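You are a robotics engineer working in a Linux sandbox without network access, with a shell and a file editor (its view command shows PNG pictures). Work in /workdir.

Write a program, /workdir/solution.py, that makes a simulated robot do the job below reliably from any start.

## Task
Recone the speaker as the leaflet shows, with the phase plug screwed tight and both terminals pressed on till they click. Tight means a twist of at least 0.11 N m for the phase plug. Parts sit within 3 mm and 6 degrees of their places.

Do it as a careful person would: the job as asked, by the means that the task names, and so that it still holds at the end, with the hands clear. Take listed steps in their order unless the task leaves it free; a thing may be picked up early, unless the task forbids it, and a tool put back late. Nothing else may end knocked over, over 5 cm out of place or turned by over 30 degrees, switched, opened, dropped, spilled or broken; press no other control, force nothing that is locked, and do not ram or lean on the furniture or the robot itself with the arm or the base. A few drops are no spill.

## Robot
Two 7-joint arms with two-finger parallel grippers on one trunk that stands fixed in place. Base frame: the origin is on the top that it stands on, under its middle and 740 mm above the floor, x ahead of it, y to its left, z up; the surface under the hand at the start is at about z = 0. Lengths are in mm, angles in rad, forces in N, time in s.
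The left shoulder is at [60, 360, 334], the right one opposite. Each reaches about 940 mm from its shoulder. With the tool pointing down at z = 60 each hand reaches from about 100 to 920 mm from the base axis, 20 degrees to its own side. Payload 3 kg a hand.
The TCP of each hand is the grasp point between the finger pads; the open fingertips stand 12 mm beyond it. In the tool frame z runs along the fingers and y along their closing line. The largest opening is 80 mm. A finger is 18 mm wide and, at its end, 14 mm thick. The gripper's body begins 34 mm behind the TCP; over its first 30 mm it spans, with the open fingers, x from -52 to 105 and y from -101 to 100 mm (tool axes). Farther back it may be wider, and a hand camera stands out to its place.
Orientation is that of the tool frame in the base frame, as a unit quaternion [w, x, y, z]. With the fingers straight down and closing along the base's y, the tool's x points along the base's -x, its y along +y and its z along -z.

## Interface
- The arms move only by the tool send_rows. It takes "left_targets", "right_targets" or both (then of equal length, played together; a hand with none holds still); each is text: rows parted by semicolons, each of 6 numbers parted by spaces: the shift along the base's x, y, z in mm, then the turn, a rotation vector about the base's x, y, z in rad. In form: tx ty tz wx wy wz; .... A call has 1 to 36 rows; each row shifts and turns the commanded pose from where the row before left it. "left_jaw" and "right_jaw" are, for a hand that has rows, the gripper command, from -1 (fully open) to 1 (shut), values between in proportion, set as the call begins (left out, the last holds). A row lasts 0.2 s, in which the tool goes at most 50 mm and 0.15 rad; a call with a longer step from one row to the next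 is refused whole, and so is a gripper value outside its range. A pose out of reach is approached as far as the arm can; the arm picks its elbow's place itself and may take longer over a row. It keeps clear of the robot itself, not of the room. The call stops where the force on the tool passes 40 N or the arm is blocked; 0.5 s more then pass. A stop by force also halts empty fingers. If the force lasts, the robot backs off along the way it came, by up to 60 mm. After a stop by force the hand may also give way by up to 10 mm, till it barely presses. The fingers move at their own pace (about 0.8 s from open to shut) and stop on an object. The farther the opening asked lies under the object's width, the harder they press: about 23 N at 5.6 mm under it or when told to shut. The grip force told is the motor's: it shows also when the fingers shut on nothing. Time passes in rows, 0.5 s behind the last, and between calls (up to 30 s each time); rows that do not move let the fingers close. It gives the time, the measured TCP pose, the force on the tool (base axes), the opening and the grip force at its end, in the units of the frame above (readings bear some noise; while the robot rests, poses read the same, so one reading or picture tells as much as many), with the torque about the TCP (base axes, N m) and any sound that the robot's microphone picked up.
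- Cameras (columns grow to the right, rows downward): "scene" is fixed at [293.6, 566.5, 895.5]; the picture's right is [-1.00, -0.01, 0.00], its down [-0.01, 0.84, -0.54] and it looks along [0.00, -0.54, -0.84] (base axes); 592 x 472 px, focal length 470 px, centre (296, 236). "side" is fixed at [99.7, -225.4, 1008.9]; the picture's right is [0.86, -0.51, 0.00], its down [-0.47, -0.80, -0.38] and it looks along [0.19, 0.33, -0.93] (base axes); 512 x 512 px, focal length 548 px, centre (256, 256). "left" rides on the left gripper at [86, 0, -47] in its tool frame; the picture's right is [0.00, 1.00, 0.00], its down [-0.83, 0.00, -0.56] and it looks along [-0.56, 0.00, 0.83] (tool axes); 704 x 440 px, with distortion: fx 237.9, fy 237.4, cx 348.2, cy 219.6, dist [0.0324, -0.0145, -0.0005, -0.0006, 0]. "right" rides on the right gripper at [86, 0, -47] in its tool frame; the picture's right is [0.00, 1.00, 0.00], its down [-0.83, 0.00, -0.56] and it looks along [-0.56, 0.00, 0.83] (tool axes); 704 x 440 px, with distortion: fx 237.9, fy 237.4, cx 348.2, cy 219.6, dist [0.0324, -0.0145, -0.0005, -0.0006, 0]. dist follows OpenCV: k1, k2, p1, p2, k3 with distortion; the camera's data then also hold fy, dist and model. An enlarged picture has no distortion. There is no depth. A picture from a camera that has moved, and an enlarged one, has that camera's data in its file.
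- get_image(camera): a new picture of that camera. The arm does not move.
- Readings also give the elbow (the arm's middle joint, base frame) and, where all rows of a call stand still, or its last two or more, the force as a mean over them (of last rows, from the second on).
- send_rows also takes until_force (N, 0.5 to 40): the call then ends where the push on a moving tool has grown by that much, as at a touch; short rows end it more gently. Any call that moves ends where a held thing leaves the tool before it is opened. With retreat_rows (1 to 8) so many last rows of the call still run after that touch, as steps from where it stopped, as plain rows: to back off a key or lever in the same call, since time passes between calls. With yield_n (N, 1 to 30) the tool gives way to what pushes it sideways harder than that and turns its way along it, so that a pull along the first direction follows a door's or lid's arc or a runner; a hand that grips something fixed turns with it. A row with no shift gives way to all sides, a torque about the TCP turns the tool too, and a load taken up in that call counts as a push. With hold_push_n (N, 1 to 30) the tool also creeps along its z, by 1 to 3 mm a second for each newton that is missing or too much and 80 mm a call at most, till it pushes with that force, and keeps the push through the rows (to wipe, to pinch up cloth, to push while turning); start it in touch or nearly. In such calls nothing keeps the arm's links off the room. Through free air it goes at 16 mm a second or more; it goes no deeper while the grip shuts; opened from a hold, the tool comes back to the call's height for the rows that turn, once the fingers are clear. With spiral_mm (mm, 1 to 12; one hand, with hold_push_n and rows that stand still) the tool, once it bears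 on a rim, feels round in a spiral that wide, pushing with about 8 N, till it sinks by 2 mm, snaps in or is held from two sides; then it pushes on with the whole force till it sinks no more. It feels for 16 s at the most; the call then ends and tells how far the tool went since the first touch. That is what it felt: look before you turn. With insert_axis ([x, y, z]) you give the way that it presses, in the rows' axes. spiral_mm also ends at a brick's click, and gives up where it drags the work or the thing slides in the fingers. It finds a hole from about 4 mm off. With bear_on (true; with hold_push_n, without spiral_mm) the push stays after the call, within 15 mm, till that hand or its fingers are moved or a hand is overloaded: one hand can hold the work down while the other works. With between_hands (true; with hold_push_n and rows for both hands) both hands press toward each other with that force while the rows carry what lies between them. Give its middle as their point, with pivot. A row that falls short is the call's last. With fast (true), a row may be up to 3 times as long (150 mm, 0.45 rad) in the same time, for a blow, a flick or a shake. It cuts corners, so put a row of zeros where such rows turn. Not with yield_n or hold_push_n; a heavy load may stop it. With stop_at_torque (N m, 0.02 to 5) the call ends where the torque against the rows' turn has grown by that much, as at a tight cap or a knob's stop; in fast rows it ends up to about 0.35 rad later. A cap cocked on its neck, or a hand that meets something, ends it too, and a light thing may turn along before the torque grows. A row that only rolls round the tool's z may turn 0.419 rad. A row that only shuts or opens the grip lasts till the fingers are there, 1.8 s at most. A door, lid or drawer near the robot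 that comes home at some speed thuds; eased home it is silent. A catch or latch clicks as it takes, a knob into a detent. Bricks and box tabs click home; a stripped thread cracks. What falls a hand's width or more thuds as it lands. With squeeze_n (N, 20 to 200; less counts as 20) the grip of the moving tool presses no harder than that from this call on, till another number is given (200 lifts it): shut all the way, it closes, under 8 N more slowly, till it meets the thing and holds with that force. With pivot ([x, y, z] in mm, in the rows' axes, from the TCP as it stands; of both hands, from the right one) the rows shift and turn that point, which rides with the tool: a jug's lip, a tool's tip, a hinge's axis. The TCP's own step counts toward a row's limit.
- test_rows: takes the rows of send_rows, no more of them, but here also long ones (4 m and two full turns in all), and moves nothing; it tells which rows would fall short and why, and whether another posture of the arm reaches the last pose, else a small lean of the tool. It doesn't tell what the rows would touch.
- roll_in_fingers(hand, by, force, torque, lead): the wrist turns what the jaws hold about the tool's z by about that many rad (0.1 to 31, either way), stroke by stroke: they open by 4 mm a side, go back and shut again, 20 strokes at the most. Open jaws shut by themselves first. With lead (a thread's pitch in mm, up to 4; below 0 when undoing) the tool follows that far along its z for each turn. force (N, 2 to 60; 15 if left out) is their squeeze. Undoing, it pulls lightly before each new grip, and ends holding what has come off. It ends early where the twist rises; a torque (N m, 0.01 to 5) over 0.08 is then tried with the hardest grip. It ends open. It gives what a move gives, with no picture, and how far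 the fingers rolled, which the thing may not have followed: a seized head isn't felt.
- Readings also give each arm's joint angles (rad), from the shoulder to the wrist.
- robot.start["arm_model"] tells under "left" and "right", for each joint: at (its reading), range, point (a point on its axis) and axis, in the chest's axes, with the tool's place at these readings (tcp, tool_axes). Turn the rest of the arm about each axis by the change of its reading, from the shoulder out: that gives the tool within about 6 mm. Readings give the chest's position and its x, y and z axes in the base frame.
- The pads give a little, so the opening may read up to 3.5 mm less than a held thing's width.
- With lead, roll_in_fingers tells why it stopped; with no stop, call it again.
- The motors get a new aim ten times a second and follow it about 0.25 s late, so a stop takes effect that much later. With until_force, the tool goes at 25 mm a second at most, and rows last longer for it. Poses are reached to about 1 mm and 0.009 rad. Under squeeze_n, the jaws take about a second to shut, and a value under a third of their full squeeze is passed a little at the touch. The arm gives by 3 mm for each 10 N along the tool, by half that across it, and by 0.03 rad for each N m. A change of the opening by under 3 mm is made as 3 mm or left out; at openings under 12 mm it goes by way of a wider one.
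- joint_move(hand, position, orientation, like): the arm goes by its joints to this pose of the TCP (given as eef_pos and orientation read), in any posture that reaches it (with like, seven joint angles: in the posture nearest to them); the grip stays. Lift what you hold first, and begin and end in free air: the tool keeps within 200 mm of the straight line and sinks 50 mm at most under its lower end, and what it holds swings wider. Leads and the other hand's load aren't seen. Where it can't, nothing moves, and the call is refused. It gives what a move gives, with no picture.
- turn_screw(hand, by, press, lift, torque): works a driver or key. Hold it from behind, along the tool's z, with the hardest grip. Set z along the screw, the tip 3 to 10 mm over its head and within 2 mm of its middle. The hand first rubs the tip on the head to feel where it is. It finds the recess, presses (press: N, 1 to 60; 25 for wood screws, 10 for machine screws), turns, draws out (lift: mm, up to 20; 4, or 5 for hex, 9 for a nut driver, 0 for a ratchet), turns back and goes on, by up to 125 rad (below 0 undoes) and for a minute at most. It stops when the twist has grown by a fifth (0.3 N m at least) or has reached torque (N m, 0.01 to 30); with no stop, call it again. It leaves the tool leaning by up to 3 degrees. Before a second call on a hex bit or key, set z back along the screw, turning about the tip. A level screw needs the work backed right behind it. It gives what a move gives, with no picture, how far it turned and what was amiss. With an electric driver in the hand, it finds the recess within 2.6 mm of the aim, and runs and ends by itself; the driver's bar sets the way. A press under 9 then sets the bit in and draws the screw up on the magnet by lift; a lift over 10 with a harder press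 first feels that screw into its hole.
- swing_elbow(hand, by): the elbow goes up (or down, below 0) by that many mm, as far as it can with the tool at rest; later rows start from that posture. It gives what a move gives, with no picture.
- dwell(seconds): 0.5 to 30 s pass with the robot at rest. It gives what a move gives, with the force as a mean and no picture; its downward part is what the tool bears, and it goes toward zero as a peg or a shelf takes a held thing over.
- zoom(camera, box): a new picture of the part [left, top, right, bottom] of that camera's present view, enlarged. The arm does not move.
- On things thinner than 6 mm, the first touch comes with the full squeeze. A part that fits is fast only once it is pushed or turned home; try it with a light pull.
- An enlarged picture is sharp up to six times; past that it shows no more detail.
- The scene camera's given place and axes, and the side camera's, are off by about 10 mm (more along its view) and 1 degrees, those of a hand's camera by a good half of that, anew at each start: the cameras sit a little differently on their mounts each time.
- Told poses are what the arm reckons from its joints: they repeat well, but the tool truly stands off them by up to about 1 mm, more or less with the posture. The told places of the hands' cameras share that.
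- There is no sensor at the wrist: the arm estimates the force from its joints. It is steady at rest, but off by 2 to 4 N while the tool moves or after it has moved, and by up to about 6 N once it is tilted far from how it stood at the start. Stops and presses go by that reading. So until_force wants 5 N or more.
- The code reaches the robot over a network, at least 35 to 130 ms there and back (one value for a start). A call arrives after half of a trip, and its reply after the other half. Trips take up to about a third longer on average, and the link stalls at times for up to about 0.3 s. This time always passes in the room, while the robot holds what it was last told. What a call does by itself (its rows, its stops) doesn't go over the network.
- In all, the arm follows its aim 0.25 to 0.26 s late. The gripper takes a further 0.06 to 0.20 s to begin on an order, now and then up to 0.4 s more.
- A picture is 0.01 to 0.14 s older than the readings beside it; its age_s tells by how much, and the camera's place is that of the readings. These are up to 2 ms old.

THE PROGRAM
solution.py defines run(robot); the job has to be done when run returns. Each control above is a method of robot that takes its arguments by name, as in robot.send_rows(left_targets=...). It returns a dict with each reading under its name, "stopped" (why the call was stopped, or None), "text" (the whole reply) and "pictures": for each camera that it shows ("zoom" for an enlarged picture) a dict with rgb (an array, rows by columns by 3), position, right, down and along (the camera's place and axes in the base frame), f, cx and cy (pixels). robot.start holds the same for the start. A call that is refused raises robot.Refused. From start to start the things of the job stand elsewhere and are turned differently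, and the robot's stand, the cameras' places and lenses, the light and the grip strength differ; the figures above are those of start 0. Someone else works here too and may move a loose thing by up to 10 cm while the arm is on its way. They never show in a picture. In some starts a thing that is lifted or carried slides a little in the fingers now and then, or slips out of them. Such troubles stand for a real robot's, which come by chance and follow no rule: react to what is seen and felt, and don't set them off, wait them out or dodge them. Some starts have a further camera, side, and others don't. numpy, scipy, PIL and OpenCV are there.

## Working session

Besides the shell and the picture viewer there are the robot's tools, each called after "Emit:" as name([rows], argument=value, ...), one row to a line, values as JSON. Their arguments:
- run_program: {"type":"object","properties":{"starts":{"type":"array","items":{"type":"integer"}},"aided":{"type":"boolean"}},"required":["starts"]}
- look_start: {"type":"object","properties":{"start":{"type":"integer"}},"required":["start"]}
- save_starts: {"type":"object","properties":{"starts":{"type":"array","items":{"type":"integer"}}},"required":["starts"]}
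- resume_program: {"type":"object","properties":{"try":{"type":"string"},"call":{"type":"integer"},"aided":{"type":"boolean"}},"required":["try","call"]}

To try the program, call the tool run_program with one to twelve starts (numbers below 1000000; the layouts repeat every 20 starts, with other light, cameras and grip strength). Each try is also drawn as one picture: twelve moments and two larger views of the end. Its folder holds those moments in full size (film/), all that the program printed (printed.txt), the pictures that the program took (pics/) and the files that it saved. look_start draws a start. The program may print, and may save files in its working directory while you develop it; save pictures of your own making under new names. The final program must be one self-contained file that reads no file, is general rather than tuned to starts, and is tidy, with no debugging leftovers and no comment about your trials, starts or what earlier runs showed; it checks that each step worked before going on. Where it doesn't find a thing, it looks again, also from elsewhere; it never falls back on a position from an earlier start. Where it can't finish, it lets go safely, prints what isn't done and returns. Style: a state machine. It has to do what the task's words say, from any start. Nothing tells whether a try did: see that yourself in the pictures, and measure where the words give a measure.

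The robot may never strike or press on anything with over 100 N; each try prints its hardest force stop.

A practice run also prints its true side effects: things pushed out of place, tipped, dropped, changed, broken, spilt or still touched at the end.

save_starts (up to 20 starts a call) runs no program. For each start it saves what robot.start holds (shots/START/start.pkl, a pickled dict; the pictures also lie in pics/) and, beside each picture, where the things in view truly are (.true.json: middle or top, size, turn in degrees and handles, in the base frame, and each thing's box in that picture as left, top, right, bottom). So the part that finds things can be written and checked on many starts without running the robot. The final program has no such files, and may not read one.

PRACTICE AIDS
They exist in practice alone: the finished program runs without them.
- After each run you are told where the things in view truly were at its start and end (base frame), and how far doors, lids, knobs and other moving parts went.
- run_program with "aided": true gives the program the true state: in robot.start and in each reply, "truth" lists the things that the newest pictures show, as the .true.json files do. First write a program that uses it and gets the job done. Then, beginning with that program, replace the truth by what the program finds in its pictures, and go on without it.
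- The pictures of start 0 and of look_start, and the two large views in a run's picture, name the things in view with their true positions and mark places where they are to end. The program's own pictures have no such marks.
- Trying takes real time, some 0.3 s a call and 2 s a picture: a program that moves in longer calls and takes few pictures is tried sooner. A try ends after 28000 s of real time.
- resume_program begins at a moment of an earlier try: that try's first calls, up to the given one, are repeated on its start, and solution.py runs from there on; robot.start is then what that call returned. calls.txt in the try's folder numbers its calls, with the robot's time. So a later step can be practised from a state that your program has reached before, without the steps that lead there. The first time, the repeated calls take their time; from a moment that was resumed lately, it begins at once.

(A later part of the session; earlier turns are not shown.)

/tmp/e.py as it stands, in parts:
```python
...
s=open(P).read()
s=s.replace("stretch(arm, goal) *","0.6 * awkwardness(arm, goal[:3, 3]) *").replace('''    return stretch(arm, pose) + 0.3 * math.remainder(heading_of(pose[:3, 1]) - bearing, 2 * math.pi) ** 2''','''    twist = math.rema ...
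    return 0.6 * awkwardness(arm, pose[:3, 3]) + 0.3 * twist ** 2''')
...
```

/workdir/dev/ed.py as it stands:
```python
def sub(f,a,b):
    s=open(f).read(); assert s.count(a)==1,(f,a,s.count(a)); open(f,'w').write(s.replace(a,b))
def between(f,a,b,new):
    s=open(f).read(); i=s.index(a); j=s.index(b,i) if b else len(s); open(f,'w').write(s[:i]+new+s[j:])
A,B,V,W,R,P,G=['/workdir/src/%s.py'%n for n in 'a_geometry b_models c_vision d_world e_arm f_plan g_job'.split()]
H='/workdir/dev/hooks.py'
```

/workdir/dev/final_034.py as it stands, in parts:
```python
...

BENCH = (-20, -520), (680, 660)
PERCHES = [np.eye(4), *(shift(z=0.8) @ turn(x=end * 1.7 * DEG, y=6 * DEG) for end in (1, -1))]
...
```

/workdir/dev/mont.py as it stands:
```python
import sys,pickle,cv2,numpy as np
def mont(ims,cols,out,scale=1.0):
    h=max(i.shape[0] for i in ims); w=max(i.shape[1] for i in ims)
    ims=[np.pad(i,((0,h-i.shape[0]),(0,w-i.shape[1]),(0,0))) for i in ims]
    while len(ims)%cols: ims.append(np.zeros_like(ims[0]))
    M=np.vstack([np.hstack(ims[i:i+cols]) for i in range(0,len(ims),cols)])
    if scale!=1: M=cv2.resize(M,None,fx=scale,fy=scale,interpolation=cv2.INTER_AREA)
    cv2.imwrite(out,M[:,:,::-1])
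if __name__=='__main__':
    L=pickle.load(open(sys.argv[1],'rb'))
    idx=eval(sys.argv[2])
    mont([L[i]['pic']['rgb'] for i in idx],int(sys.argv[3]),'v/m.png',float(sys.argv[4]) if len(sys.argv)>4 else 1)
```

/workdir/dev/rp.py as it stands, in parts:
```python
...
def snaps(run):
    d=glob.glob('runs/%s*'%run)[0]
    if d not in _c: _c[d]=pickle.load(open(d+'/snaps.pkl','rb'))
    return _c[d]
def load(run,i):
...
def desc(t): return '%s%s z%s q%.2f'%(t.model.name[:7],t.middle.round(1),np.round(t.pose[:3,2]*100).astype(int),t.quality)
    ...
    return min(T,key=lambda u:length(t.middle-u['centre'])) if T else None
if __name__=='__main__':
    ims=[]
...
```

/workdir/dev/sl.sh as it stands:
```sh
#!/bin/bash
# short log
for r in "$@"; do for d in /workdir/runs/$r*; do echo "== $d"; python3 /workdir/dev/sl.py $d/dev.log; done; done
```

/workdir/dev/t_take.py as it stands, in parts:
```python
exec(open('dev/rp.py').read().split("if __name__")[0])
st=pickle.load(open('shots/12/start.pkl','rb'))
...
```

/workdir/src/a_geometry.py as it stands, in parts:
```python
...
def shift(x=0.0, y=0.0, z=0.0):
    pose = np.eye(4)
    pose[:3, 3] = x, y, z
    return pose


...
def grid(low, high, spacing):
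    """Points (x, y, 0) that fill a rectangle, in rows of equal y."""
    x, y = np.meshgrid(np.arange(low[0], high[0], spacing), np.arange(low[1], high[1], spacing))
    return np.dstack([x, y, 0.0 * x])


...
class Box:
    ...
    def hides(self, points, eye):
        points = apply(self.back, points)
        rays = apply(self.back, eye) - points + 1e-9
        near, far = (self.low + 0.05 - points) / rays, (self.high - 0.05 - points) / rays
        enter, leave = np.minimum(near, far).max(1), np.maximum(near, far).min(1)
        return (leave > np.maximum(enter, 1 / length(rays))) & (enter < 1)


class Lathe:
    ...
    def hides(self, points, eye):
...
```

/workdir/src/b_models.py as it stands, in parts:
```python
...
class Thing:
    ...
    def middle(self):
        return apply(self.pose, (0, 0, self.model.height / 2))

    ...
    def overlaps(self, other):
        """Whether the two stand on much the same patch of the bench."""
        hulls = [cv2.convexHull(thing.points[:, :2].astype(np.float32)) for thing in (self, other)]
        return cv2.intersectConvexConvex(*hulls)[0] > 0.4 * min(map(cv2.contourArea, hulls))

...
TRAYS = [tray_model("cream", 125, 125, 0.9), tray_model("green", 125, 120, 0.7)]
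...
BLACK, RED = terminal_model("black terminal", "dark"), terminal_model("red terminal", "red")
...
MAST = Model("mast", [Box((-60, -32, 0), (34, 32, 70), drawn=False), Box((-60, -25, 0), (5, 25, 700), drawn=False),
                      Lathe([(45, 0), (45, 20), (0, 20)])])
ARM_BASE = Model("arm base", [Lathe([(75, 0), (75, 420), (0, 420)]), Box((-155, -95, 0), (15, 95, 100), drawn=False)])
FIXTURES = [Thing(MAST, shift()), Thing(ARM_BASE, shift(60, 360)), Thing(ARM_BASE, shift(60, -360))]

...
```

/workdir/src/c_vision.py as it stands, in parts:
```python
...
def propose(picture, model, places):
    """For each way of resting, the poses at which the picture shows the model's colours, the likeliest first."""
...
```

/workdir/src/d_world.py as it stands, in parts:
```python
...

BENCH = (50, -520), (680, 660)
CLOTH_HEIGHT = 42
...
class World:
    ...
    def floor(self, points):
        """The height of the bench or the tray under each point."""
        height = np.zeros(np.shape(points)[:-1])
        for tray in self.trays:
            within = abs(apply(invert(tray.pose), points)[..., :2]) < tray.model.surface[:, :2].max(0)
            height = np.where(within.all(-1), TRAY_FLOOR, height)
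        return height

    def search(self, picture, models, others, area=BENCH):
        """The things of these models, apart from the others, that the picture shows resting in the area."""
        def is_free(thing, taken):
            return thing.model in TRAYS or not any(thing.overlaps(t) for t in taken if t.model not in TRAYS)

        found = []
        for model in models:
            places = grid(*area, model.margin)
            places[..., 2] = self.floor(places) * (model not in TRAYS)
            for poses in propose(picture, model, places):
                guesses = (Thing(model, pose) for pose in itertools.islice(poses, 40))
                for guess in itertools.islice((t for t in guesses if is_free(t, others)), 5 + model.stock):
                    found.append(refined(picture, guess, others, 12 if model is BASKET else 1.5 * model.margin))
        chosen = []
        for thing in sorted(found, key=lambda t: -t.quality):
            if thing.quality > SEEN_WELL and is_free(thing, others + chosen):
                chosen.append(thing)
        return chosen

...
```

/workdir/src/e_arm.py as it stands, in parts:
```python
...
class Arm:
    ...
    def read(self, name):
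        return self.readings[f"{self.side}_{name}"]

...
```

Emit:
run_program(starts=[810,811,812,813,814,815,816,817,818,819,800,808], aided=true)

```text
start 810: the program ran to its end; ended at 1008 s after 622 calls; force stops 0; side effects: none; picture: runs/036_start810/film.png
truly, at the start (base frame, mm): voice coil middle [260.0, 228.0, 30.0], turned -90.0 degrees; yellow spider middle [405.0, -128.0, 11.0], turned -90.0 degrees; paper cone middle [367.0, 328.0, 20.0], turned -90.0 degrees; cork gasket middle [433.0, -244.0, 11.0], turned -90.0 degrees; cork gasket middle [379.0, -244.0, 11.0], turned -90.0 degrees; cork gasket middle [325.0, -244.0, 11.0], turned -90.0 degrees; cork gasket middle [271.0, -244.0, 11.0], turned -90.0 degrees; phase plug middle [253.0, 298.0, 36.0], turned -90.0 degrees; red terminal middle [148.0, -116.0, 8.0], turned -63.0 degrees; black terminal middle [199.0, -105.0, 8.0], turned 144.0 degrees; recone leaflet middle [599.0, 73.0, 133.0], turned -89.0 degrees; speaker basket middle [340.0, 65.0, 43.0], turned -90.0 degrees; green parts tray middle [345.0, 310.0, 9.0], turned -90.0 degrees; cream parts tray middle [345.0, -190.0, 7.0], turned -90.0 degrees
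truly, at the end (base frame, mm): voice coil middle [357.0, 64.0, 37.0], turned -111.0 degrees; yellow spider middle [357.0, 64.0, 50.0], turned -81.0 degrees; paper cone middle [357.0, 64.0, 71.0], turned -91.0 degrees; cork gasket middle [355.0, -8.0, 88.0], turned 179.0 degrees; cork gasket middle [285.0, 65.0, 88.0], turned 89.0 degrees; cork gasket middle [428.0, 64.0, 88.0], turned -91.0 degrees; cork gasket middle [358.0, 137.0, 88.0], turned -1.0 degrees; phase plug middle [357.0, 64.0, 82.0], turned -121.0 degrees; red terminal middle [245.0, 46.0, 44.0], turned -24.0 degrees; black terminal middle [246.0, 86.0, 44.0], turned 164.0 degrees; red grille cloth middle [436.0, 557.0, 21.0], its own corners [[453.0, 646.0, 1.0], [517.0, 549.0, 1.0], [337.0, 503.0, 1.0], [368.0, 551.0, 37.0]], 23% lying open; green parts tray middle [345.0, 310.0, 9.0], turned -90.0 degrees; cream parts tray middle [345.0, -190.0, 7.0], turned -90.0 degrees

start 811: the program ran to its end; ended at 828 s after 524 calls; force stops 0; side effects: none; picture: runs/036_start811/film.png
truly, at the start (base frame, mm): voice coil middle [210.0, 228.0, 30.0], turned -90.0 degrees; yellow spider middle [372.0, -123.0, 11.0], turned -95.0 degrees; paper cone middle [317.0, 328.0, 20.0], turned -90.0 degrees; cork gasket middle [390.0, -241.0, 11.0], turned -95.0 degrees; cork gasket middle [336.0, -236.0, 11.0], turned -95.0 degrees; cork gasket middle [282.0, -231.0, 11.0], turned -95.0 degrees; cork gasket middle [228.0, -227.0, 11.0], turned -95.0 degrees; phase plug middle [203.0, 298.0, 36.0], turned -90.0 degrees; red terminal middle [122.0, -103.0, 8.0], turned -26.0 degrees; black terminal middle [149.0, -138.0, 8.0], turned 175.0 degrees; recone leaflet middle [560.0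, 75.0, 133.0], turned -90.0 degrees; cream parts tray middle [307.0, -180.0, 7.0], turned -95.0 degrees
truly, at the end (base frame, mm): voice coil middle [307.0, 65.0, 37.0], turned -99.0 degrees; yellow spider middle [308.0, 65.0, 50.0], turned -95.0 degrees; paper cone middle [308.0, 65.0, 71.0], turned -109.0 degrees; cork gasket middle [379.0, 65.0, 88.0], turned -90.0 degrees; cork gasket middle [234.0, 65.0, 88.0], turned 90.0 degrees; cork gasket middle [305.0, 138.0, 88.0], turned 0.0 degrees; cork gasket middle [308.0, -7.0, 88.0], turned -180.0 degrees; phase plug middle [306.0, 65.0, 82.0], turned -170.0 degrees; red terminal middle [196.0, 45.0, 44.0], turned -37.0 degrees; black terminal middle [195.0, 85.0, 44.0], turned 171.0 degrees; red grille cloth middle [386.0, 557.0, 21.0], its own corners [[403.0, 646.0, 1.0], [467.0, 549.0, 1.0], [287.0, 503.0, 1.0], [318.0, 551.0, 37.0]], 23% lying open; green parts tray middle [295.0, 310.0, 9.0], turned -90.0 degrees; recone leaflet middle [560.0, 75.0, 133.0], turned -90.0 degrees; cream parts tray middle [307.0, -180.0, 7.0], turned -95.0 degrees

start 812: the program ran to its end; ended at 951 s after 570 calls; force stops 0; side effects: none; picture: runs/036_start812/film.png
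truly, at the start (base frame, mm): voice coil middle [260.0, 228.0, 30.0], turned -90.0 degrees; yellow spider middle [405.0, -128.0, 11.0], turned -90.0 degrees; paper cone middle [395.0, 284.0, 20.0], turned -166.0 degrees; cork gasket middle [433.0, -244.0, 11.0], turned -90.0 degrees; cork gasket middle [379.0, -244.0, 11.0], turned -90.0 degrees; cork gasket middle [325.0, -244.0, 11.0], turned -90.0 degrees; cork gasket middle [271.0, -244.0, 11.0], turned -90.0 degrees; phase plug middle [245.0, 319.0, 18.0], turned 70.0 degrees; red terminal middle [119.0, -90.0, 8.0], turned 82.0 degrees; black terminal middle [171.0, -153.0, 8.0], turned 73.0 degrees; recone leaflet middle [610.0, 75.0, 133.0], turned -90.0 degrees; cream parts tray middle [345.0, -190.0, 7.0], turned -90.0 degrees; speaker basket middle [340.0, 65.0, 43.0], turned -90.0 degrees
truly, at the end (base frame, mm): voice coil middle [356.0, 65.0, 37.0], turned -112.0 degrees; yellow spider middle [355.0, 66.0, 50.0], turned -80.0 degrees; paper cone middle [356.0, 66.0, 71.0], turned 164.0 degrees; cork gasket middle [284.0, 65.0, 88.0], turned 90.0 degrees; cork gasket middle [429.0, 64.0, 88.0], turned -90.0 degrees; cork gasket middle [358.0, 138.0, 88.0], turned -1.0 degrees; cork gasket middle [356.0, -6.0, 88.0], turned 179.0 degrees; phase plug middle [357.0, 65.0, 82.0], turned -25.0 degrees; red terminal middle [246.0, 45.0, 44.0], turned -36.0 degrees; black terminal middle [246.0, 85.0, 44.0], turned -97.0 degrees; red grille cloth middle [436.0, 557.0, 21.0], its own corners [[453.0, 646.0, 1.0], [517.0, 550.0, 1.0], [337.0, 503.0, 1.0], [367.0, 551.0, 37.0]], 23% lying open; green parts tray middle [345.0, 310.0, 9.0], turned -90.0 degrees; cream parts tray middle [345.0, -190.0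, 7.0], turned -90.0 degrees; recone leaflet middle [610.0, 75.0, 133.0], turned -90.0 degrees

start 813: the program ran to its end; ended at 1055 s after 661 calls; force stops 0; side effects: none; picture: runs/036_start813/film.png
truly, at the start (base frame, mm): voice coil middle [250.0, 117.0, 30.0], turned -90.0 degrees; yellow spider middle [294.0, -218.0, 11.0], turned 0.0 degrees; paper cone middle [357.0, 216.0, 20.0], turned -90.0 degrees; cork gasket middle [446.0, -249.0, 11.0], turned 85.0 degrees; cork gasket middle [379.0, -344.0, 11.0], turned -90.0 degrees; cork gasket middle [325.0, -344.0, 11.0], turned -90.0 degrees; cork gasket middle [271.0, -344.0, 11.0], turned -90.0 degrees; phase plug middle [259.0, 220.0, 18.0], turned 3.0 degrees; red terminal middle [211.0, -207.0, 8.0], turned -179.0 degrees; black terminal middle [174.0, -278.0, 8.0], turned -79.0 degrees; recone leaflet middle [609.0, 14.0, 133.0], turned -90.0 degrees; speaker basket middle [341.0, -35.0, 43.0], turned -90.0 degrees; cream parts tray middle [345.0, -290.0, 7.0], turned -90.0 degrees; green parts tray middle [335.0, 198.0, 9.0], turned -90.0 degrees
truly, at the end (base frame, mm): voice coil middle [356.0, -32.0, 37.0], turned -117.0 degrees; yellow spider middle [356.0, -32.0, 50.0], turned 23.0 degrees; paper cone middle [357.0, -31.0, 71.0], turned -106.0 degrees; cork gasket middle [285.0, -36.0, 88.0], turned 93.0 degrees; cork gasket middle [429.0, -28.0, 88.0], turned -86.0 degrees; cork gasket middle [360.0, -105.0, 88.0], turned -177.0 degrees; cork gasket middle [354.0, 41.0, 88.0], turned 2.0 degrees; phase plug middle [357.0, -32.0, 82.0], turned -77.0 degrees; red terminal middle [247.0, -58.0, 44.0], turned -164.0 degrees; black terminal middle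 [245.0, -18.0, 44.0], turned -1.0 degrees; red grille cloth middle [436.0, 457.0, 21.0], its own corners [[453.0, 546.0, 1.0], [517.0, 450.0, 1.0], [337.0, 403.0, 1.0], [367.0, 451.0, 37.0]], 23% lying open; cream parts tray middle [345.0, -290.0, 7.0], turned -90.0 degrees

start 814: the program ran to its end; ended at 922 s after 589 calls; force stops 0; side effects: none; picture: runs/036_start814/film.png
truly, at the start (base frame, mm): voice coil middle [262.0, 219.0, 30.0], turned -89.0 degrees; yellow spider middle [423.0, -132.0, 11.0], turned -98.0 degrees; paper cone middle [367.0, 322.0, 20.0], turned -89.0 degrees; cork gasket middle [434.0, -251.0, 11.0], turned -98.0 degrees; cork gasket middle [380.0, -243.0, 11.0], turned -98.0 degrees; cork gasket middle [327.0, -235.0, 11.0], turned -98.0 degrees; cork gasket middle [251.0, -224.0, 11.0], turned 110.0 degrees; phase plug middle [253.0, 261.0, 18.0], turned -50.0 degrees; red terminal middle [162.0, -113.0, 8.0], turned 81.0 degrees; black terminal middle [252.0, -124.0, 13.0], turned -96.0 degrees; recone leaflet middle [610.0, 75.0, 133.0], turned -90.0 degrees; cream parts tray middle [354.0, -185.0, 7.0], turned -98.0 degrees; green parts tray middle [345.0, 303.0, 9.0], turned -89.0 degrees; speaker basket middle [340.0, 65.0, 43.0], turned -90.0 degrees
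truly, at the end (base frame, mm): voice coil middle [356.0, 64.0, 37.0], turned -109.0 degrees; yellow spider middle [356.0, 65.0, 50.0], turned -79.0 degrees; paper cone middle [356.0, 64.0, 71.0], turned -99.0 degrees; cork gasket middle [356.0, -8.0, 88.0], turned 179.0 degrees; cork gasket middle [429.0, 63.0, 88.0], turned -91.0 degrees; cork gasket middle [357.0, 136.0, 88.0], turned -1.0 degrees; cork gasket middle [285.0, 65.0, 88.0], turned 89.0 degrees; phase plug middle [357.0, 65.0, 82.0], turned 54.0 degrees; red terminal middle [245.0, 46.0, 44.0], turned 143.0 degrees; black terminal middle [246.0, 86.0, 44.0], turned -129.0 degrees; red grille cloth middle [436.0, 557.0, 21.0], its own corners [[453.0, 646.0, 1.0], [517.0, 550.0, 1.0], [337.0, 503.0, 1.0], [367.0, 551.0, 37.0]], 23% lying open; green parts tray middle [345.0, 303.0, 9.0], turned -89.0 degrees; cream parts tray middle [354.0, -185.0, 7.0], turned -98.0 degrees

start 815: the program ran to its end; ended at 926 s after 545 calls; force stops 0; side effects: none; picture: runs/036_start815/film.png
truly, at the start (base frame, mm): voice coil middle [224.0, 172.0, 30.0], turned -84.0 degrees; yellow spider middle [369.0, -169.0, 11.0], turned -94.0 degrees; paper cone middle [321.0, 282.0, 20.0], turned -84.0 degrees; cork gasket middle [389.0, -286.0, 11.0], turned -94.0 degrees; cork gasket middle [335.0, -282.0, 11.0], turned -94.0 degrees; cork gasket middle [281.0, -279.0, 11.0], turned -94.0 degrees; cork gasket middle [227.0, -275.0, 11.0], turned -94.0 degrees; phase plug middle [204.0, 266.0, 18.0], turned 67.0 degrees; red terminal middle [140.0, -152.0, 8.0], turned 106.0 degrees; black terminal middle [41.0, -138.0, 8.0], turned 51.0 degrees; recone leaflet middle [561.0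, 26.0, 133.0], turned -91.0 degrees; cream parts tray middle [305.0, -226.0, 7.0], turned -94.0 degrees; speaker basket middle [290.0, 15.0, 43.0], turned -90.0 degrees
truly, at the end (base frame, mm): voice coil middle [306.0, 16.0, 37.0], turned -104.0 degrees; yellow spider middle [306.0, 16.0, 50.0], turned -113.0 degrees; paper cone middle [307.0, 16.0, 71.0], turned -102.0 degrees; cork gasket middle [380.0, 17.0, 88.0], turned -89.0 degrees; cork gasket middle [306.0, 88.0, 88.0], turned 1.0 degrees; cork gasket middle [236.0, 14.0, 88.0], turned 92.0 degrees; cork gasket middle [309.0, -56.0, 88.0], turned -179.0 degrees; phase plug middle [307.0, 16.0, 82.0], turned 26.0 degrees; red terminal middle [196.0, -7.0, 44.0], turned -38.0 degrees; black terminal middle [195.0, 33.0, 44.0], turned -65.0 degrees; red grille cloth middle [386.0, 507.0, 21.0], its own corners [[403.0, 596.0, 1.0], [467.0, 500.0, 1.0], [287.0, 453.0, 1.0], [317.0, 501.0, 37.0]], 23% lying open; cream parts tray middle [305.0, -226.0, 7.0], turned -94.0 degrees

start 816: the program ran to its end; ended at 831 s after 511 calls; force stops 0; side effects: none; picture: runs/036_start816/film.png
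truly, at the start (base frame, mm): voice coil middle [208.0, 227.0, 30.0], turned -87.0 degrees; yellow spider middle [358.0, -121.0, 11.0], turned -94.0 degrees; paper cone middle [345.0, 277.0, 20.0], turned 1.0 degrees; cork gasket middle [379.0, -239.0, 11.0], turned -94.0 degrees; cork gasket middle [325.0, -235.0, 11.0], turned -94.0 degrees; cork gasket middle [271.0, -232.0, 11.0], turned -94.0 degrees; cork gasket middle [217.0, -228.0, 11.0], turned -94.0 degrees; phase plug middle [197.0, 296.0, 36.0], turned -87.0 degrees; red terminal middle [202.0, -95.0, 13.0], turned 168.0 degrees; black terminal middle [126.0, -115.0, 8.0], turned 72.0 degrees; recone leaflet middle [553.0, 58.0, 133.0], turned -93.0 degrees; cream parts tray middle [294.0, -179.0, 7.0], turned -94.0 degrees
truly, at the end (base frame, mm): voice coil middle [307.0, 65.0, 37.0], turned -98.0 degrees; yellow spider middle [307.0, 66.0, 50.0], turned -94.0 degrees; paper cone middle [307.0, 64.0, 71.0], turned 0.0 degrees; cork gasket middle [378.0, 62.0, 88.0], turned -91.0 degrees; cork gasket middle [307.0, 136.0, 88.0], turned 0.0 degrees; cork gasket middle [233.0, 65.0, 88.0], turned 89.0 degrees; cork gasket middle [305.0, -7.0, 88.0], turned 179.0 degrees; phase plug middle [306.0, 65.0, 82.0], turned 178.0 degrees; red terminal middle [195.0, 46.0, 44.0], turned 18.0 degrees; black terminal middle [196.0, 86.0, 44.0], turned -131.0 degrees; red grille cloth middle [386.0, 557.0, 21.0], its own corners [[403.0, 646.0, 1.0], [467.0, 549.0, 1.0], [287.0, 503.0, 1.0], [318.0, 551.0, 37.0]], 23% lying open; green parts tray middle [288.0, 314.0, 9.0], turned -87.0 degrees

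start 817: the program ran to its end; ended at 819 s after 483 calls; force stops 0; side effects: none; picture: runs/036_start817/film.png
truly, at the start (base frame, mm): voice coil middle [260.0, 228.0, 30.0], turned -90.0 degrees; yellow spider middle [418.0, -113.0, 11.0], turned -89.0 degrees; paper cone middle [367.0, 328.0, 20.0], turned -90.0 degrees; cork gasket middle [448.0, -229.0, 11.0], turned -89.0 degrees; cork gasket middle [394.0, -229.0, 11.0], turned -89.0 degrees; cork gasket middle [340.0, -230.0, 11.0], turned -89.0 degrees; cork gasket middle [286.0, -231.0, 11.0], turned -89.0 degrees; phase plug middle [253.0, 298.0, 36.0], turned -90.0 degrees; red terminal middle [170.0, -111.0, 8.0], turned -144.0 degrees; black terminal middle [196.0, -167.0, 8.0], turned 41.0 degrees; recone leaflet middle [599.0, 67.0, 133.0], turned -90.0 degrees; cream parts tray middle [359.0, -176.0, 7.0], turned -89.0 degrees; green parts tray middle [345.0, 310.0, 9.0], turned -90.0 degrees; red grille cloth middle [436.0, 557.0, 21.0], its own corners [[453.0, 646.0, 1.0], [517.0, 550.0, 1.0], [337.0, 503.0, 1.0], [367.0, 551.0, 37.0]], 23% lying open
truly, at the end (base frame, mm): voice coil middle [357.0, 65.0, 37.0], turned -111.0 degrees; yellow spider middle [356.0, 65.0, 50.0], turned -89.0 degrees; paper cone middle [357.0, 65.0, 71.0], turned -90.0 degrees; cork gasket middle [429.0, 65.0, 88.0], turned -91.0 degrees; cork gasket middle [357.0, -8.0, 88.0], turned -180.0 degrees; cork gasket middle [357.0, 137.0, 88.0], turned 0.0 degrees; cork gasket middle [285.0, 65.0, 88.0], turned 90.0 degrees; phase plug middle [357.0, 65.0, 82.0], turned -80.0 degrees; red terminal middle [246.0, 45.0, 44.0], turned -90.0 degrees; black terminal middle [246.0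, 85.0, 44.0], turned -176.0 degrees; red grille cloth middle [436.0, 557.0, 21.0], its own corners [[453.0, 646.0, 1.0], [517.0, 550.0, 1.0], [337.0, 503.0, 1.0], [367.0, 551.0, 37.0]], 23% lying open; green parts tray middle [345.0, 310.0, 9.0], turned -90.0 degrees; cream parts tray middle [359.0, -176.0, 7.0], turned -89.0 degrees

start 818: the program ran to its end; ended at 752 s after 449 calls; force stops 0; side effects: none; picture: runs/036_start818/film.png
truly, at the start (base frame, mm): voice coil middle [249.0, 223.0, 30.0], turned -93.0 degrees; yellow spider middle [416.0, -124.0, 11.0], turned -95.0 degrees; paper cone middle [362.0, 317.0, 20.0], turned -93.0 degrees; cork gasket middle [433.0, -242.0, 11.0], turned -95.0 degrees; cork gasket middle [380.0, -237.0, 11.0], turned -95.0 degrees; cork gasket middle [326.0, -232.0, 11.0], turned -95.0 degrees; cork gasket middle [272.0, -227.0, 11.0], turned -95.0 degrees; phase plug middle [246.0, 293.0, 36.0], turned -93.0 degrees; red terminal middle [127.0, -92.0, 8.0], turned -156.0 degrees; black terminal middle [157.0, -187.0, 8.0], turned 158.0 degrees; recone leaflet middle [605.0, 85.0, 133.0], turned -89.0 degrees; green parts tray middle [339.0, 300.0, 9.0], turned -93.0 degrees; cream parts tray middle [351.0, -180.0, 7.0], turned -95.0 degrees; red grille cloth middle [436.0, 557.0, 21.0], its own corners [[453.0, 646.0, 1.0], [517.0, 550.0, 1.0], [337.0, 503.0, 1.0], [367.0, 551.0, 37.0]], 23% lying open; speaker basket middle [340.0, 65.0, 43.0], turned -90.0 degrees
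truly, at the end (base frame, mm): voice coil middle [357.0, 65.0, 37.0], turned -112.0 degrees; yellow spider middle [357.0, 64.0, 50.0], turned -95.0 degrees; paper cone middle [357.0, 64.0, 71.0], turned -93.0 degrees; cork gasket middle [285.0, 65.0, 88.0], turned 89.0 degrees; cork gasket middle [428.0, 64.0, 88.0], turned -91.0 degrees; cork gasket middle [357.0, 137.0, 88.0], turned 0.0 degrees; cork gasket middle [356.0, -8.0, 88.0], turned 180.0 degrees; phase plug middle [357.0, 65.0, 82.0], turned -79.0 degrees; red terminal middle [246.0, 45.0, 44.0], turned -73.0 degrees; black terminal middle [246.0, 85.0, 44.0], turned -109.0 degrees; red grille cloth middle [436.0, 557.0, 21.0], its own corners [[453.0, 646.0, 1.0], [517.0, 550.0, 1.0], [337.0, 503.0, 1.0], [367.0, 551.0, 37.0]], 23% lying open; green parts tray middle [339.0, 300.0, 9.0], turned -93.0 degrees; cream parts tray middle [351.0, -180.0, 7.0], turned -95.0 degrees; recone leaflet middle [607.0, 85.0, 133.0], turned -88.0 degrees

start 819: the program ran to its end; ended at 804 s after 498 calls; force stops 0; side effects: none; picture: runs/036_start819/film.png
truly, at the start (base frame, mm): voice coil middle [258.0, 123.0, 30.0], turned -86.0 degrees; yellow spider middle [394.0, -211.0, 11.0], turned -91.0 degrees; paper cone middle [357.0, 231.0, 20.0], turned -86.0 degrees; cork gasket middle [421.0, -327.0, 11.0], turned -91.0 degrees; cork gasket middle [367.0, -326.0, 11.0], turned -91.0 degrees; cork gasket middle [313.0, -326.0, 11.0], turned -91.0 degrees; cork gasket middle [259.0, -325.0, 11.0], turned -91.0 degrees; phase plug middle [246.0, 193.0, 36.0], turned -86.0 degrees; red terminal middle [260.0, -207.0, 13.0], turned -36.0 degrees; black terminal middle [108.0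, -190.0, 8.0], turned 133.0 degrees; recone leaflet middle [596.0, 54.0, 133.0], turned -90.0 degrees; speaker basket middle [341.0, -35.0, 43.0], turned -90.0 degrees; cream parts tray middle [333.0, -272.0, 7.0], turned -91.0 degrees; green parts tray middle [337.0, 211.0, 9.0], turned -86.0 degrees
truly, at the end (base frame, mm): voice coil middle [357.0, -37.0, 37.0], turned -119.0 degrees; yellow spider middle [358.0, -37.0, 50.0], turned -112.0 degrees; paper cone middle [357.0, -37.0, 71.0], turned -97.0 degrees; cork gasket middle [285.0, -34.0, 88.0], turned 88.0 degrees; cork gasket middle [429.0, -38.0, 88.0], turned -91.0 degrees; cork gasket middle [355.0, -108.0, 88.0], turned 178.0 degrees; cork gasket middle [359.0, 35.0, 88.0], turned -1.0 degrees; phase plug middle [357.0, -36.0, 82.0], turned -115.0 degrees; red terminal middle [245.0, -53.0, 44.0], turned 137.0 degrees; black terminal middle [247.0, -13.0, 44.0], turned 119.0 degrees; red grille cloth middle [436.0, 457.0, 21.0], its own corners [[453.0, 546.0, 1.0], [517.0, 450.0, 1.0], [337.0, 403.0, 1.0], [367.0, 451.0, 37.0]], 23% lying open; cream parts tray middle [333.0, -272.0, 7.0], turned -91.0 degrees

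start 800: the program ran to its end; ended at 857 s after 517 calls; force stops 0; side effects: none; picture: runs/036_start800/film.png
truly, at the start (base frame, mm): voice coil middle [250.0, 218.0, 30.0], turned -88.0 degrees; yellow spider middle [423.0, -151.0, 11.0], turned -100.0 degrees; paper cone middle [354.0, 321.0, 20.0], turned -88.0 degrees; cork gasket middle [430.0, -271.0, 11.0], turned -100.0 degrees; cork gasket middle [377.0, -261.0, 11.0], turned -100.0 degrees; cork gasket middle [323.0, -252.0, 11.0], turned -100.0 degrees; cork gasket middle [270.0, -242.0, 11.0], turned -100.0 degrees; phase plug middle [228.0, 295.0, 18.0], turned -82.0 degrees; red terminal middle [102.0, -102.0, 8.0], turned -92.0 degrees; black terminal middle [277.0, -111.0, 13.0], turned 54.0 degrees; recone leaflet middle [610.0, 75.0, 133.0], turned -90.0 degrees; cream parts tray middle [353.0, -202.0, 7.0], turned -100.0 degrees; speaker basket middle [340.0, 65.0, 43.0], turned -90.0 degrees; green parts tray middle [333.0, 302.0, 9.0], turned -88.0 degrees
truly, at the end (base frame, mm): voice coil middle [357.0, 65.0, 37.0], turned -110.0 degrees; yellow spider middle [358.0, 65.0, 50.0], turned -71.0 degrees; paper cone middle [356.0, 65.0, 71.0], turned -89.0 degrees; cork gasket middle [358.0, -8.0, 88.0], turned 180.0 degrees; cork gasket middle [428.0, 64.0, 88.0], turned -90.0 degrees; cork gasket middle [357.0, 137.0, 88.0], turned 0.0 degrees; cork gasket middle [285.0, 65.0, 88.0], turned 89.0 degrees; phase plug middle [357.0, 65.0, 82.0], turned -32.0 degrees; red terminal middle [246.0, 46.0, 44.0], turned -113.0 degrees; black terminal middle [246.0, 86.0, 44.0], turned -137.0 degrees; red grille cloth middle [436.0, 557.0, 21.0], its own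 corners [[453.0, 646.0, 1.0], [517.0, 549.0, 1.0], [337.0, 503.0, 1.0], [368.0, 551.0, 37.0]], 23% lying open; cream parts tray middle [353.0, -202.0, 7.0], turned -100.0 degrees; green parts tray middle [333.0, 302.0, 9.0], turned -88.0 degrees; recone leaflet middle [610.0, 75.0, 133.0], turned -90.0 degrees

start 808: the program ran to its end; ended at 828 s after 513 calls; force stops 0; side effects: none; picture: runs/036_start808/film.png
truly, at the start (base frame, mm): voice coil middle [260.0, 228.0, 30.0], turned -90.0 degrees; yellow spider middle [418.0, -136.0, 11.0], turned -97.0 degrees; paper cone middle [367.0, 328.0, 20.0], turned -90.0 degrees; cork gasket middle [432.0, -255.0, 11.0], turned -97.0 degrees; cork gasket middle [378.0, -248.0, 11.0], turned -97.0 degrees; cork gasket middle [325.0, -242.0, 11.0], turned -97.0 degrees; cork gasket middle [271.0, -235.0, 11.0], turned -97.0 degrees; phase plug middle [239.0, 337.0, 18.0], turned -96.0 degrees; red terminal middle [159.0, -181.0, 8.0], turned -75.0 degrees; black terminal middle [267.0, -135.0, 13.0], turned 26.0 degrees; recone leaflet middle [610.0, 75.0, 133.0], turned -90.0 degrees; green parts tray middle [345.0, 310.0, 9.0], turned -90.0 degrees; cream parts tray middle [351.0, -190.0, 7.0], turned -97.0 degrees; speaker basket middle [340.0, 65.0, 43.0], turned -90.0 degrees; red grille cloth middle [436.0, 557.0, 21.0], its own corners [[453.0, 646.0, 1.0], [517.0, 550.0, 1.0], [337.0, 503.0, 1.0], [367.0, 551.0, 37.0]], 23% lying open
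truly, at the end (base frame, mm): voice coil middle [356.0, 65.0, 37.0], turned -111.0 degrees; yellow spider middle [356.0, 65.0, 50.0], turned -67.0 degrees; paper cone middle [356.0, 65.0, 71.0], turned -90.0 degrees; cork gasket middle [284.0, 66.0, 88.0], turned 89.0 degrees; cork gasket middle [429.0, 65.0, 88.0], turned -91.0 degrees; cork gasket middle [356.0, 137.0, 88.0], turned 0.0 degrees; cork gasket middle [356.0, -7.0, 88.0], turned 180.0 degrees; phase plug middle [356.0, 65.0, 82.0], turned 18.0 degrees; red terminal middle [245.0, 45.0, 44.0], turned -35.0 degrees; black terminal middle [245.0, 85.0, 44.0], turned -122.0 degrees; red grille cloth middle [436.0, 557.0, 21.0], its own corners [[453.0, 646.0, 1.0], [517.0, 550.0, 1.0], [337.0, 503.0, 1.0], [367.0, 551.0, 37.0]], 23% lying open; green parts tray middle [345.0, 310.0, 9.0], turned -90.0 degrees; cream parts tray middle [351.0, -190.0, 7.0], turned -97.0 degrees
```

```bash
cd /workdir && python3 - <<'E'
exec(open('dev/ed.py').read())
sub(W,"BENCH = (50, -520), (680, 660)","BENCH = (-20, -520), (680, 660)")
E
dev/sl.sh 036 | cut -c1-330; cat > dev/tph.py <<'E'
exec(open('dev/rp.py').read().split("if __name__")[0])
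import re
for d in sorted(glob.glob('runs/03[0-6]*')):
    try: L=open(d+'/dev.log').read()
    except: continue
    m=re.search(r'^    black t\[(.*?)\].*err\[(.*?)\]',L,re.M)
    if m and abs(np.array(m[2].split(),float)).max()<20: continue
    run=d.split('/')[1]; S=snaps(run); n=[i for i,s in enumerate(S) if s['state']!='survey'][0]
    _,w,_,s1=load(run,n); pic,_,_,s=load(run,0); cal=[s for s in S[n:] if s['side']=='right'][0]; pic.camera.mount=cal['mount'].copy(); pic.camera.calibrated=True
    w.things=[t for t in w.things if t.model is not BLACK]
    places=grid(*BENCH,3); places[...,2]=w.floor(places)
    print(run,m and m[1],[t['centre'] for t in s['truth'] if 'black' in t['name']])
    for poses in propose(pic,BLACK,places):
        G=[Thing(BLACK,p) for p in itertools.islice(poses,40)]
        free=[t for t in G if not any(t.overlaps(o) for o in w.things if o.model not in TRAYS)]
        print('  ',len(G),[(G.index(t),*t.middle[:2].round().astype(int).tolist()) for t in free[:14]])
E
python3 dev/tph.py; sed -n '/^class Picture/,/^class Edges/p' src/c_vision.py | grep -n "def shows" -A10
```

```text
== /workdir/runs/036_start800
vc@70 R / s@125 R / c@161 R | L ; R ; L ; L / pp@378 Xr down rel ; Tr down rel ; Sr ca[0.0] scr[-5.4!] / bt@614 Tl down rel ; Sr ca[-0.3] pr[-2.0!] / rt@717 Xl down rel ; Tl down rel ; Sl ca[-0.1] pr[-1.2!] REVIEW ok ok ok ok FINISH
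== /workdir/runs/036_start808
vc@68 R / s@120 R / c@170 R | L ; L ; L ; R / pp@372 Xr down rel ; Tr down rel ; Sr ca[-0.1] scr[-5.6!] / bt@596 Tl down rel ; Sr ca[-0.7] pr[-2.2!] / rt@691 Xl down rel ; Tl down rel ; Sl ca[-0.3] pr[-1.4!] REVIEW ok ok ok ok FINISH
== /workdir/runs/036_start810
vc@70 R / s@124 R / c@173 R | Sl NO-sees ; Sl ca[1.3] NOTSIT ; R ; L ; R ; R / pp@445 Sr ca[0.2] scr[-4.4!] / bt@602 Xl down rel ; Tl down rel ; Tr down rel ; Xl down rel ; Tl down rel ; Sr ca[0.9] pr[-1.6!] / rt@862 Xl down rel ; Tl down rel ; Sl ca[-0.6] pr[-1.9!] REVIEW ok ok ok ok FINISH
== /workdir/runs/036_start811
vc@73 R / s@133 R / c@185 R | L ; L ; L ; L / pp@394<4~32?> Xr down rel ; Sr ca[0.0] scr[-4.6!] / bt@599 Tl down rel ; Sr ca[-0.6] pr[-2.0!] / rt@694 Xl down rel ; Tl down rel ; Sl ca[-0.4] pr[-1.7!] REVIEW ok ok ok ok FINISH
== /workdir/runs/036_start812
vc@75 Sr NO-sees ; R / s@144 R / c@197 L | L ; L ; L ; R / pp@407 Xr down rel ; Tr down<6~7?> rel ; Sr {0.0 stopped in row 4 (right hand): the held thing left the tool; the commanded pose is now} rel SEARCH ; Sr {0.0 stopped in row 4 (right hand): the held thing left the tool; the commanded pose is now} rel HUNT~ ; Sr ca[0.2] sc
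== /workdir/runs/036_start813
vc@68 SEARCH<1~6?> ; Sr ca[63.5]a[0.5] ok / s@157 L / c@195 R | R ; L ; L ; R / pp@407 Tr {0.0 stopped in row 4 (right hand): the held thing left the tool; the commanded pose is now} rel HUNT ; Tr down rel ; Sr ca[-0.1] scr[-5.7!] / bt@674 Xl down rel ;~ Xl down~ rel / rt@741 Xl down rel ; Tl down rel ; Sl ca[-0.4] pr[-1.3!] / b
== /workdir/runs/036_start814
vc@66 R / s@118 R / c@166 R | L ; R ; L ; L / pp@367<8~26?> Xr down rel ; Tr down rel ; Sr ca[0.1] scr[-4.8!] / bt@630 Tl down rel ; Tl down rel ; Tl down rel ; Sr ca[-0.3] pr[-1.7!] / rt@812 Tl down rel ; Sl ca[-0.4] pr[-1.7!] REVIEW ok ok ok ok FINISH
== /workdir/runs/036_start815
vc@69 R / s@125 L / c@166 R | L ; L ; L ; L / pp@382 Xr down rel ; Tr down rel ; Sr ca[0.1] scr[-5.6!] / bt@622 SEARCH??~ ;<8~5?> Xl down rel ; Tl down rel ; Sl ca[0.3] pr[-1.1!] / rt@810 Tl down rel ; Sl ca[-0.4] pr[-1.7!] REVIEW ok ok ok ok FINISH
== /workdir/runs/036_start816
vc@72 R / s@130 R / c@181 R | L ; L ; L ; L / pp@379<4~8?> Xr down rel ; Sr ca[-0.0] scr[-2.7!] / bt@582 Tl down rel ; Sr ca[0.9] pr[-1.8!] / rt@685 Xl down rel ; Tl down rel ; Sl ca[-0.4] pr[-1.5!] REVIEW ok ok ok ok FINISH
== /workdir/runs/036_start817
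vc@71 R / s@126 R / c@176 R | R ; R ; L ; L / pp@388<1~8?> Sr ca[-0.2] scr[-5.5!] / bt@554 Tl down rel ; Sr ca[-0.4] pr[-1.7!] / rt@661<24~0?> Xl down rel ; Tl down rel ; Sl ca[-0.3] pr[-1.5!] REVIEW ok ok ok ok FINISH
== /workdir/runs/036_start818
vc@69 R / s@122 R / c@172 R | L ; L ; L ; R / pp@377 Sr ca[0.2] scr[-3.5!] / bt@536 Tl down rel ; Sl ca[-0.6] pr[-1.9!] / rt@622~~~ Tr down rel ; Sr ca[-0.5] pr[-1.8!] REVIEW ok ok ok ok FINISH
== /workdir/runs/036_start819
vc@66 R / s@120 L / c@162 R | L ; L ; L ; R / pp@373 Sr ca[0.3] scr[-6.3!] / bt@521 Tl down rel ; Tr down rel ; Sr ca[-0.1] pr[-1.4!] / rt@651 Xl down rel ; Tr down rel ; Sr ca[-0.5] pr[-1.9!] REVIEW ok ok ok ok FINISH
033_start603 -3.2 59.4  7.9 [[261.0, -155.0, 13.0]]
   40 [(0, 262, -155), (2, 1, 61), (12, 427, 178), (15, 427, 445), (23, 559, -290), (24, 457, -272), (25, 1, 49), (26, 412, 442), (27, 526, -347), (29, 460, 184), (31, 457, -308), (34, 433, 343), (36, 382, 361), (39, 421, 352)]
   40 [(0, 263, -154), (1, 261, -154), (2, -1, 59), (3, -2, 60), (11, 262, -155), (14, 262, -153), (16, 432, 347), (17, 411, 359), (18, 459, 311), (23, 404, 362), (24, 425, 353), (27, 467, 305), (30, -1, 47), (31, 444, 338)]
033_start612  -6.  -91.7   9.9 [[171.0, -153.0, 8.0]]
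   40 [(0, 178, -155), (5, 349, 439), (10, 166, -155), (11, 361, 442), (16, 421, 187), (18, 382, 439), (21, -2, 64), (22, 448, -290), (24, 100, -431), (26, 379, 193), (27, 544, -272), (28, 544, -299), (29, 301, 148), (30, 424, 448)]
   40 [(0, 173, -154), (1, 171, -154), (18, 172, -155), (19, 172, -153), (21, 171, -154), (23, 473, 344), (24, 366, 446), (25, 480, 335), (27, 468, 350), (28, 483, 323), (29, 461, 362), (30, 365, 447), (31, 485, 320), (32, 453, 368)]
035_start708 -5.7 65.5  9.9 [[267.0, -135.0, 13.0]]
   40 [(0, 268, -137), (7, -5, 67), (11, 427, 442), (19, 418, 181), (21, 538, -299), (22, 538, -272), (24, 100, -431), (26, 502, 139), (29, 370, 193), (30, 502, -320), (32, 439, 388), (33, 457, 181), (37, 442, -290), (38, 82, -452)]
   40 [(0, 267, -136), (1, 269, -136), (11, 268, -137), (18, 268, -137), (19, 268, -135), (20, 441, 389), (22, 446, 383), (24, 450, 362), (25, 447, 374), (26, 298, 381), (30, 304, 391), (35, 452, 362), (39, -1, 62)]
036_start815 None [[41.0, -138.0, 8.0]]
   40 [(0, 37, -137), (2, 376, 397), (5, 49, -140), (7, 436, -260), (11, 1, 61), (13, 382, 139), (14, 238, 82), (15, 397, 118), (18, 517, -272), (20, 517, -296), (22, 436, -290), (25, 385, 346), (27, 103, -428), (28, 316, 130)]
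   40 [(0, 39, -139), (1, 41, -139), (2, 43, -140), (3, 43, -138), (4, 44, -139), (7, 43, -138), (12, 393, 338), (14, 398, 332), (16, 383, 353), (19, 250, 333), (20, 238, 82), (21, 384, 350), (22, 256, 343), (24, 238, 84)]
57:    def shows(self, points, things):
58-        """Which of the points are in the picture and hidden neither by the things nor by the fingers."""
59-        shown = self.inside(self.project(points))
60-        for thing in (*things, self.fingers):
61-            shown[shown] = ~thing.hides(points[shown], self.eye)
62-        return shown
63-
64-
65-class Edges:
```

```bash
cd /workdir && python3 - <<'E'
exec(open('dev/ed.py').read())
sub(B,"""FIXTURES = [Thing(MAST, shift()),""","""MAST_SURROUNDS = Box((-80, -70, 0), (55, 70, 700))
FIXTURES = [Thing(MAST, shift()),""")
sub(W,"""        \"\"\"The things of these models, apart from the others, that the picture shows resting in the area.\"\"\"
        def is_free(thing, taken):
            return thing.model in TRAYS or not any(thing.overlaps(t) for t in taken if t.model not in TRAYS)
""","""        \"\"\"The things of these models, apart from the others, that the picture shows resting in the area.

        Nothing counts that is seen in line with the mast, whose dark fittings look like parts.
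        \"\"\"
        def is_free(thing, taken):
            if MAST_SURROUNDS.hides(thing.middle[None], picture.eye)[0]:
                return False
            return thing.model in TRAYS or not any(thing.overlaps(t) for t in taken if t.model not in TRAYS)
""")
E
grep -n "def hides" -A14 src/a_geometry.py | sed -n 1,40p | grep -A14 -m1 "" | head -0; sed -n '/^class Box/,/^class Lathe/p' src/a_geometry.py | grep -A12 "def hides"
cat > dev/tph2.py <<'E'
exec(open('dev/rp.py').read().split("if __name__")[0])
for run in ('033_start603','033_start612','035_start708','036_start815'):
    S=snaps(run); n=[i for i,s in enumerate(S) if s['state']!='survey'][0]
    _,w,_,s1=load(run,n)
    w.things=[t for t in w.things if t.model is not BLACK]
    for i in [i for i in range(n) if S[i]['focal']<260]:
        pic,_,_,s=load(run,i); cal=[t for t in S[n:] if t['side']==s['side']][0]; pic.camera.mount=cal['mount'].copy(); pic.camera.calibrated=True
        print(run,i,[desc(t) for t in w.search(pic,[BLACK],w.things)],[t['centre'] for t in s['truth'] if 'black' in t['name']])
E
python3 dev/tph2.py
awk '/t=630/,/t=812/' runs/036_start814/dev.log | grep -v "pic \|^APPR\|^RELE" | cut -c1-150 | head -32
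```

```text
    def hides(self, points, eye):
        points = apply(self.back, points)
        rays = apply(self.back, eye) - points + 1e-9
        near, far = (self.low + 0.05 - points) / rays, (self.high - 0.05 - points) / rays
        enter, leave = np.minimum(near, far).max(1), np.maximum(near, far).min(1)
        return (leave > np.maximum(enter, 1 / length(rays))) & (enter < 1)


class Lathe:
033_start603 0 ['black t[ 260.4 -154.    12.9] z[-92  40   0] q0.57', 'black t[409.6 354.1  12.9] z[ 94 -34   0] q0.44'] [[261.0, -155.0, 13.0]]
033_start603 7 ['black t[ 260.3 -156.2   12.9] z[ 95 -31   0] q0.43'] [[261.0, -155.0, 13.0]]
033_start612 0 ['black t[ 171.8 -153.9    7.9] z[ 96 -28   0] q0.68'] [[171.0, -153.0, 8.0]]
033_start612 7 ['black t[ 170.5 -152.3    7.9] z[-96  29   0] q0.43'] [[171.0, -153.0, 8.0]]
035_start708 0 ['black t[ 267.1 -136.3   12.9] z[-44  90   0] q0.47'] [[267.0, -135.0, 13.0]]
035_start708 7 ['black t[ 267.6 -136.1   12.9] z[ 37 -93   0] q0.56'] [[267.0, -135.0, 13.0]]
036_start815 0 ['black t[  39.7 -138.9    7.9] z[ 79 -61   0] q0.68'] [[41.0, -138.0, 8.0]]
036_start815 7 [] [[41.0, -138.0, 8.0]]
INSPECT t=630 cpu=63 black terminal 
  pin True black t[ 251.7 -123.5   12.9] z[ 99 -11   0] q0.76 err[-0.3  0.5 -0.1] tilt90
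PICK t=656 cpu=65 black terminal T left w15 o30
  sees True black t[ 252.7 -123.8   12.8] z[100 -10   0] q0.79 err[ 0.7  0.2 -0.2] tilt90
  hold True op 14.7 [-1.   0.1 11.5] lean 89.9 black t[ 252.8 -123.5   65.4] z[100  -7   0] q0.80 err[ 1.8 -0.5 -0.7] tilt91
SET_DOWN t=663 cpu=65 black terminal 
  hold True op 14.7 [-1.5 -0.  11.6] lean 12.8 black t[ 319.2 -151.8   46.8] z[-13  18  98] q0.85 err[0.2 0.2 1.7] tilt168
    ! send_rows (322.8 -157.3 26.4 h-60 t48) F [2.0, -1.9, 1.9] op 14.7 stopped in row 11 (left hand): touch ["stopped in row 11 (left hand): the forc
INSPECT t=681 cpu=66 black terminal 
  pin True black t[ 319.9 -153.1   14.9] z[   0    0 -100] q0.75 err[-0.1 -0.1 -0.1] tilt180
PICK t=691 cpu=67 black terminal T left w15 o30
  sees True black t[ 320.2 -153.3   14.9] z[   0    0 -100] q0.63 err[ 0.2 -0.3 -0.1] tilt180
  sees True black t[ 319.7 -153.6   14.9] z[   0    0 -100] q0.73 err[-0.2 -0.6 -0.1] tilt180
  hold True op 15.0 [ 5.2 -0.1  7.6] lean 176.1 black t[ 319.8 -153.1   73.5] z[   4   -6 -100] q0.80 err[-0.2 -0.1  5.5] tilt180
SET_DOWN t=699 cpu=67 black terminal 
  hold True op 15.0 [5.9 0.4 7.9] lean 97.9 black t[ 319.7 -152.2   43.6] z[-99   1 -14] q0.77 err[ 5.7 -0.2  0.6] tilt102
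    ! send_rows (318.5 -152.3 24.7 h-180 t-30) F [0.8, -2.8, 1.2] op 15.0 stopped in row 11 (left hand): touch ["stopped in row 11 (left hand): the fo
INSPECT t=712 cpu=68 black terminal 
  pin True black t[ 315.1 -152.4   12.9] z[-100    0    0] q0.79 err[-0.9 -0.4 -0.1] tilt90
PICK t=734 cpu=69 black terminal T left w15 o30
  sees True black t[ 315.6 -152.5   12.9] z[-100    1    0] q0.85 err[-0.4 -0.5 -0.1] tilt90
  sees True black t[ 315.3 -152.3   12.8] z[-100    0    0] q0.83 err[-0.7 -0.4 -0.2] tilt90
  hold True op 15.0 [ 0.1 -0.1 12. ] lean 89.9 black t[ 315.3 -152.2   65.9] z[-100   -1    0] q0.84 err[ 0.3 -0.3 -0.1] tilt90
SET_DOWN t=742 cpu=70 black terminal 
  hold True op 15.0 [ 0.7  0.1 12. ] lean 12.1 black t[ 318.4 -152.6   44.7] z[-21   0  98] q0.88 err[ 0.4 -0.6 -0.3] tilt12
    ! send_rows (325.5 -152.4 26.3 h-180 t-36) F [1.3, -2.6, 1.1] op 15.0 stopped in row 11 (left hand): touch ["stopped in row 11 (left hand): the fo
INSPECT t=756 cpu=70 black terminal 
  pin True black t[ 320.6 -152.1   14.9] z[  0   0 100] q0.70 err[-0.4 -0.1 -0.1] tilt0
PICK t=777 cpu=72 black terminal S right w15 o30
  sees True black t[ 321.1 -151.7   14.9] z[  0   0 100] q0.70 err[ 0.1  0.3 -0.1] tilt0
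  sees True black t[ 321.7 -151.3   14.9] z[  0   0 100] q0.76 err[ 0.7  0.7 -0.1] tilt0
  hold True op 15.0 [-3.1  0.2 10. ] lean 0.0 black t[ 322.  -151.1   67.6] z[  0   0 100] q0.79 err[ 1.   0.8 -0.4] tilt0
```

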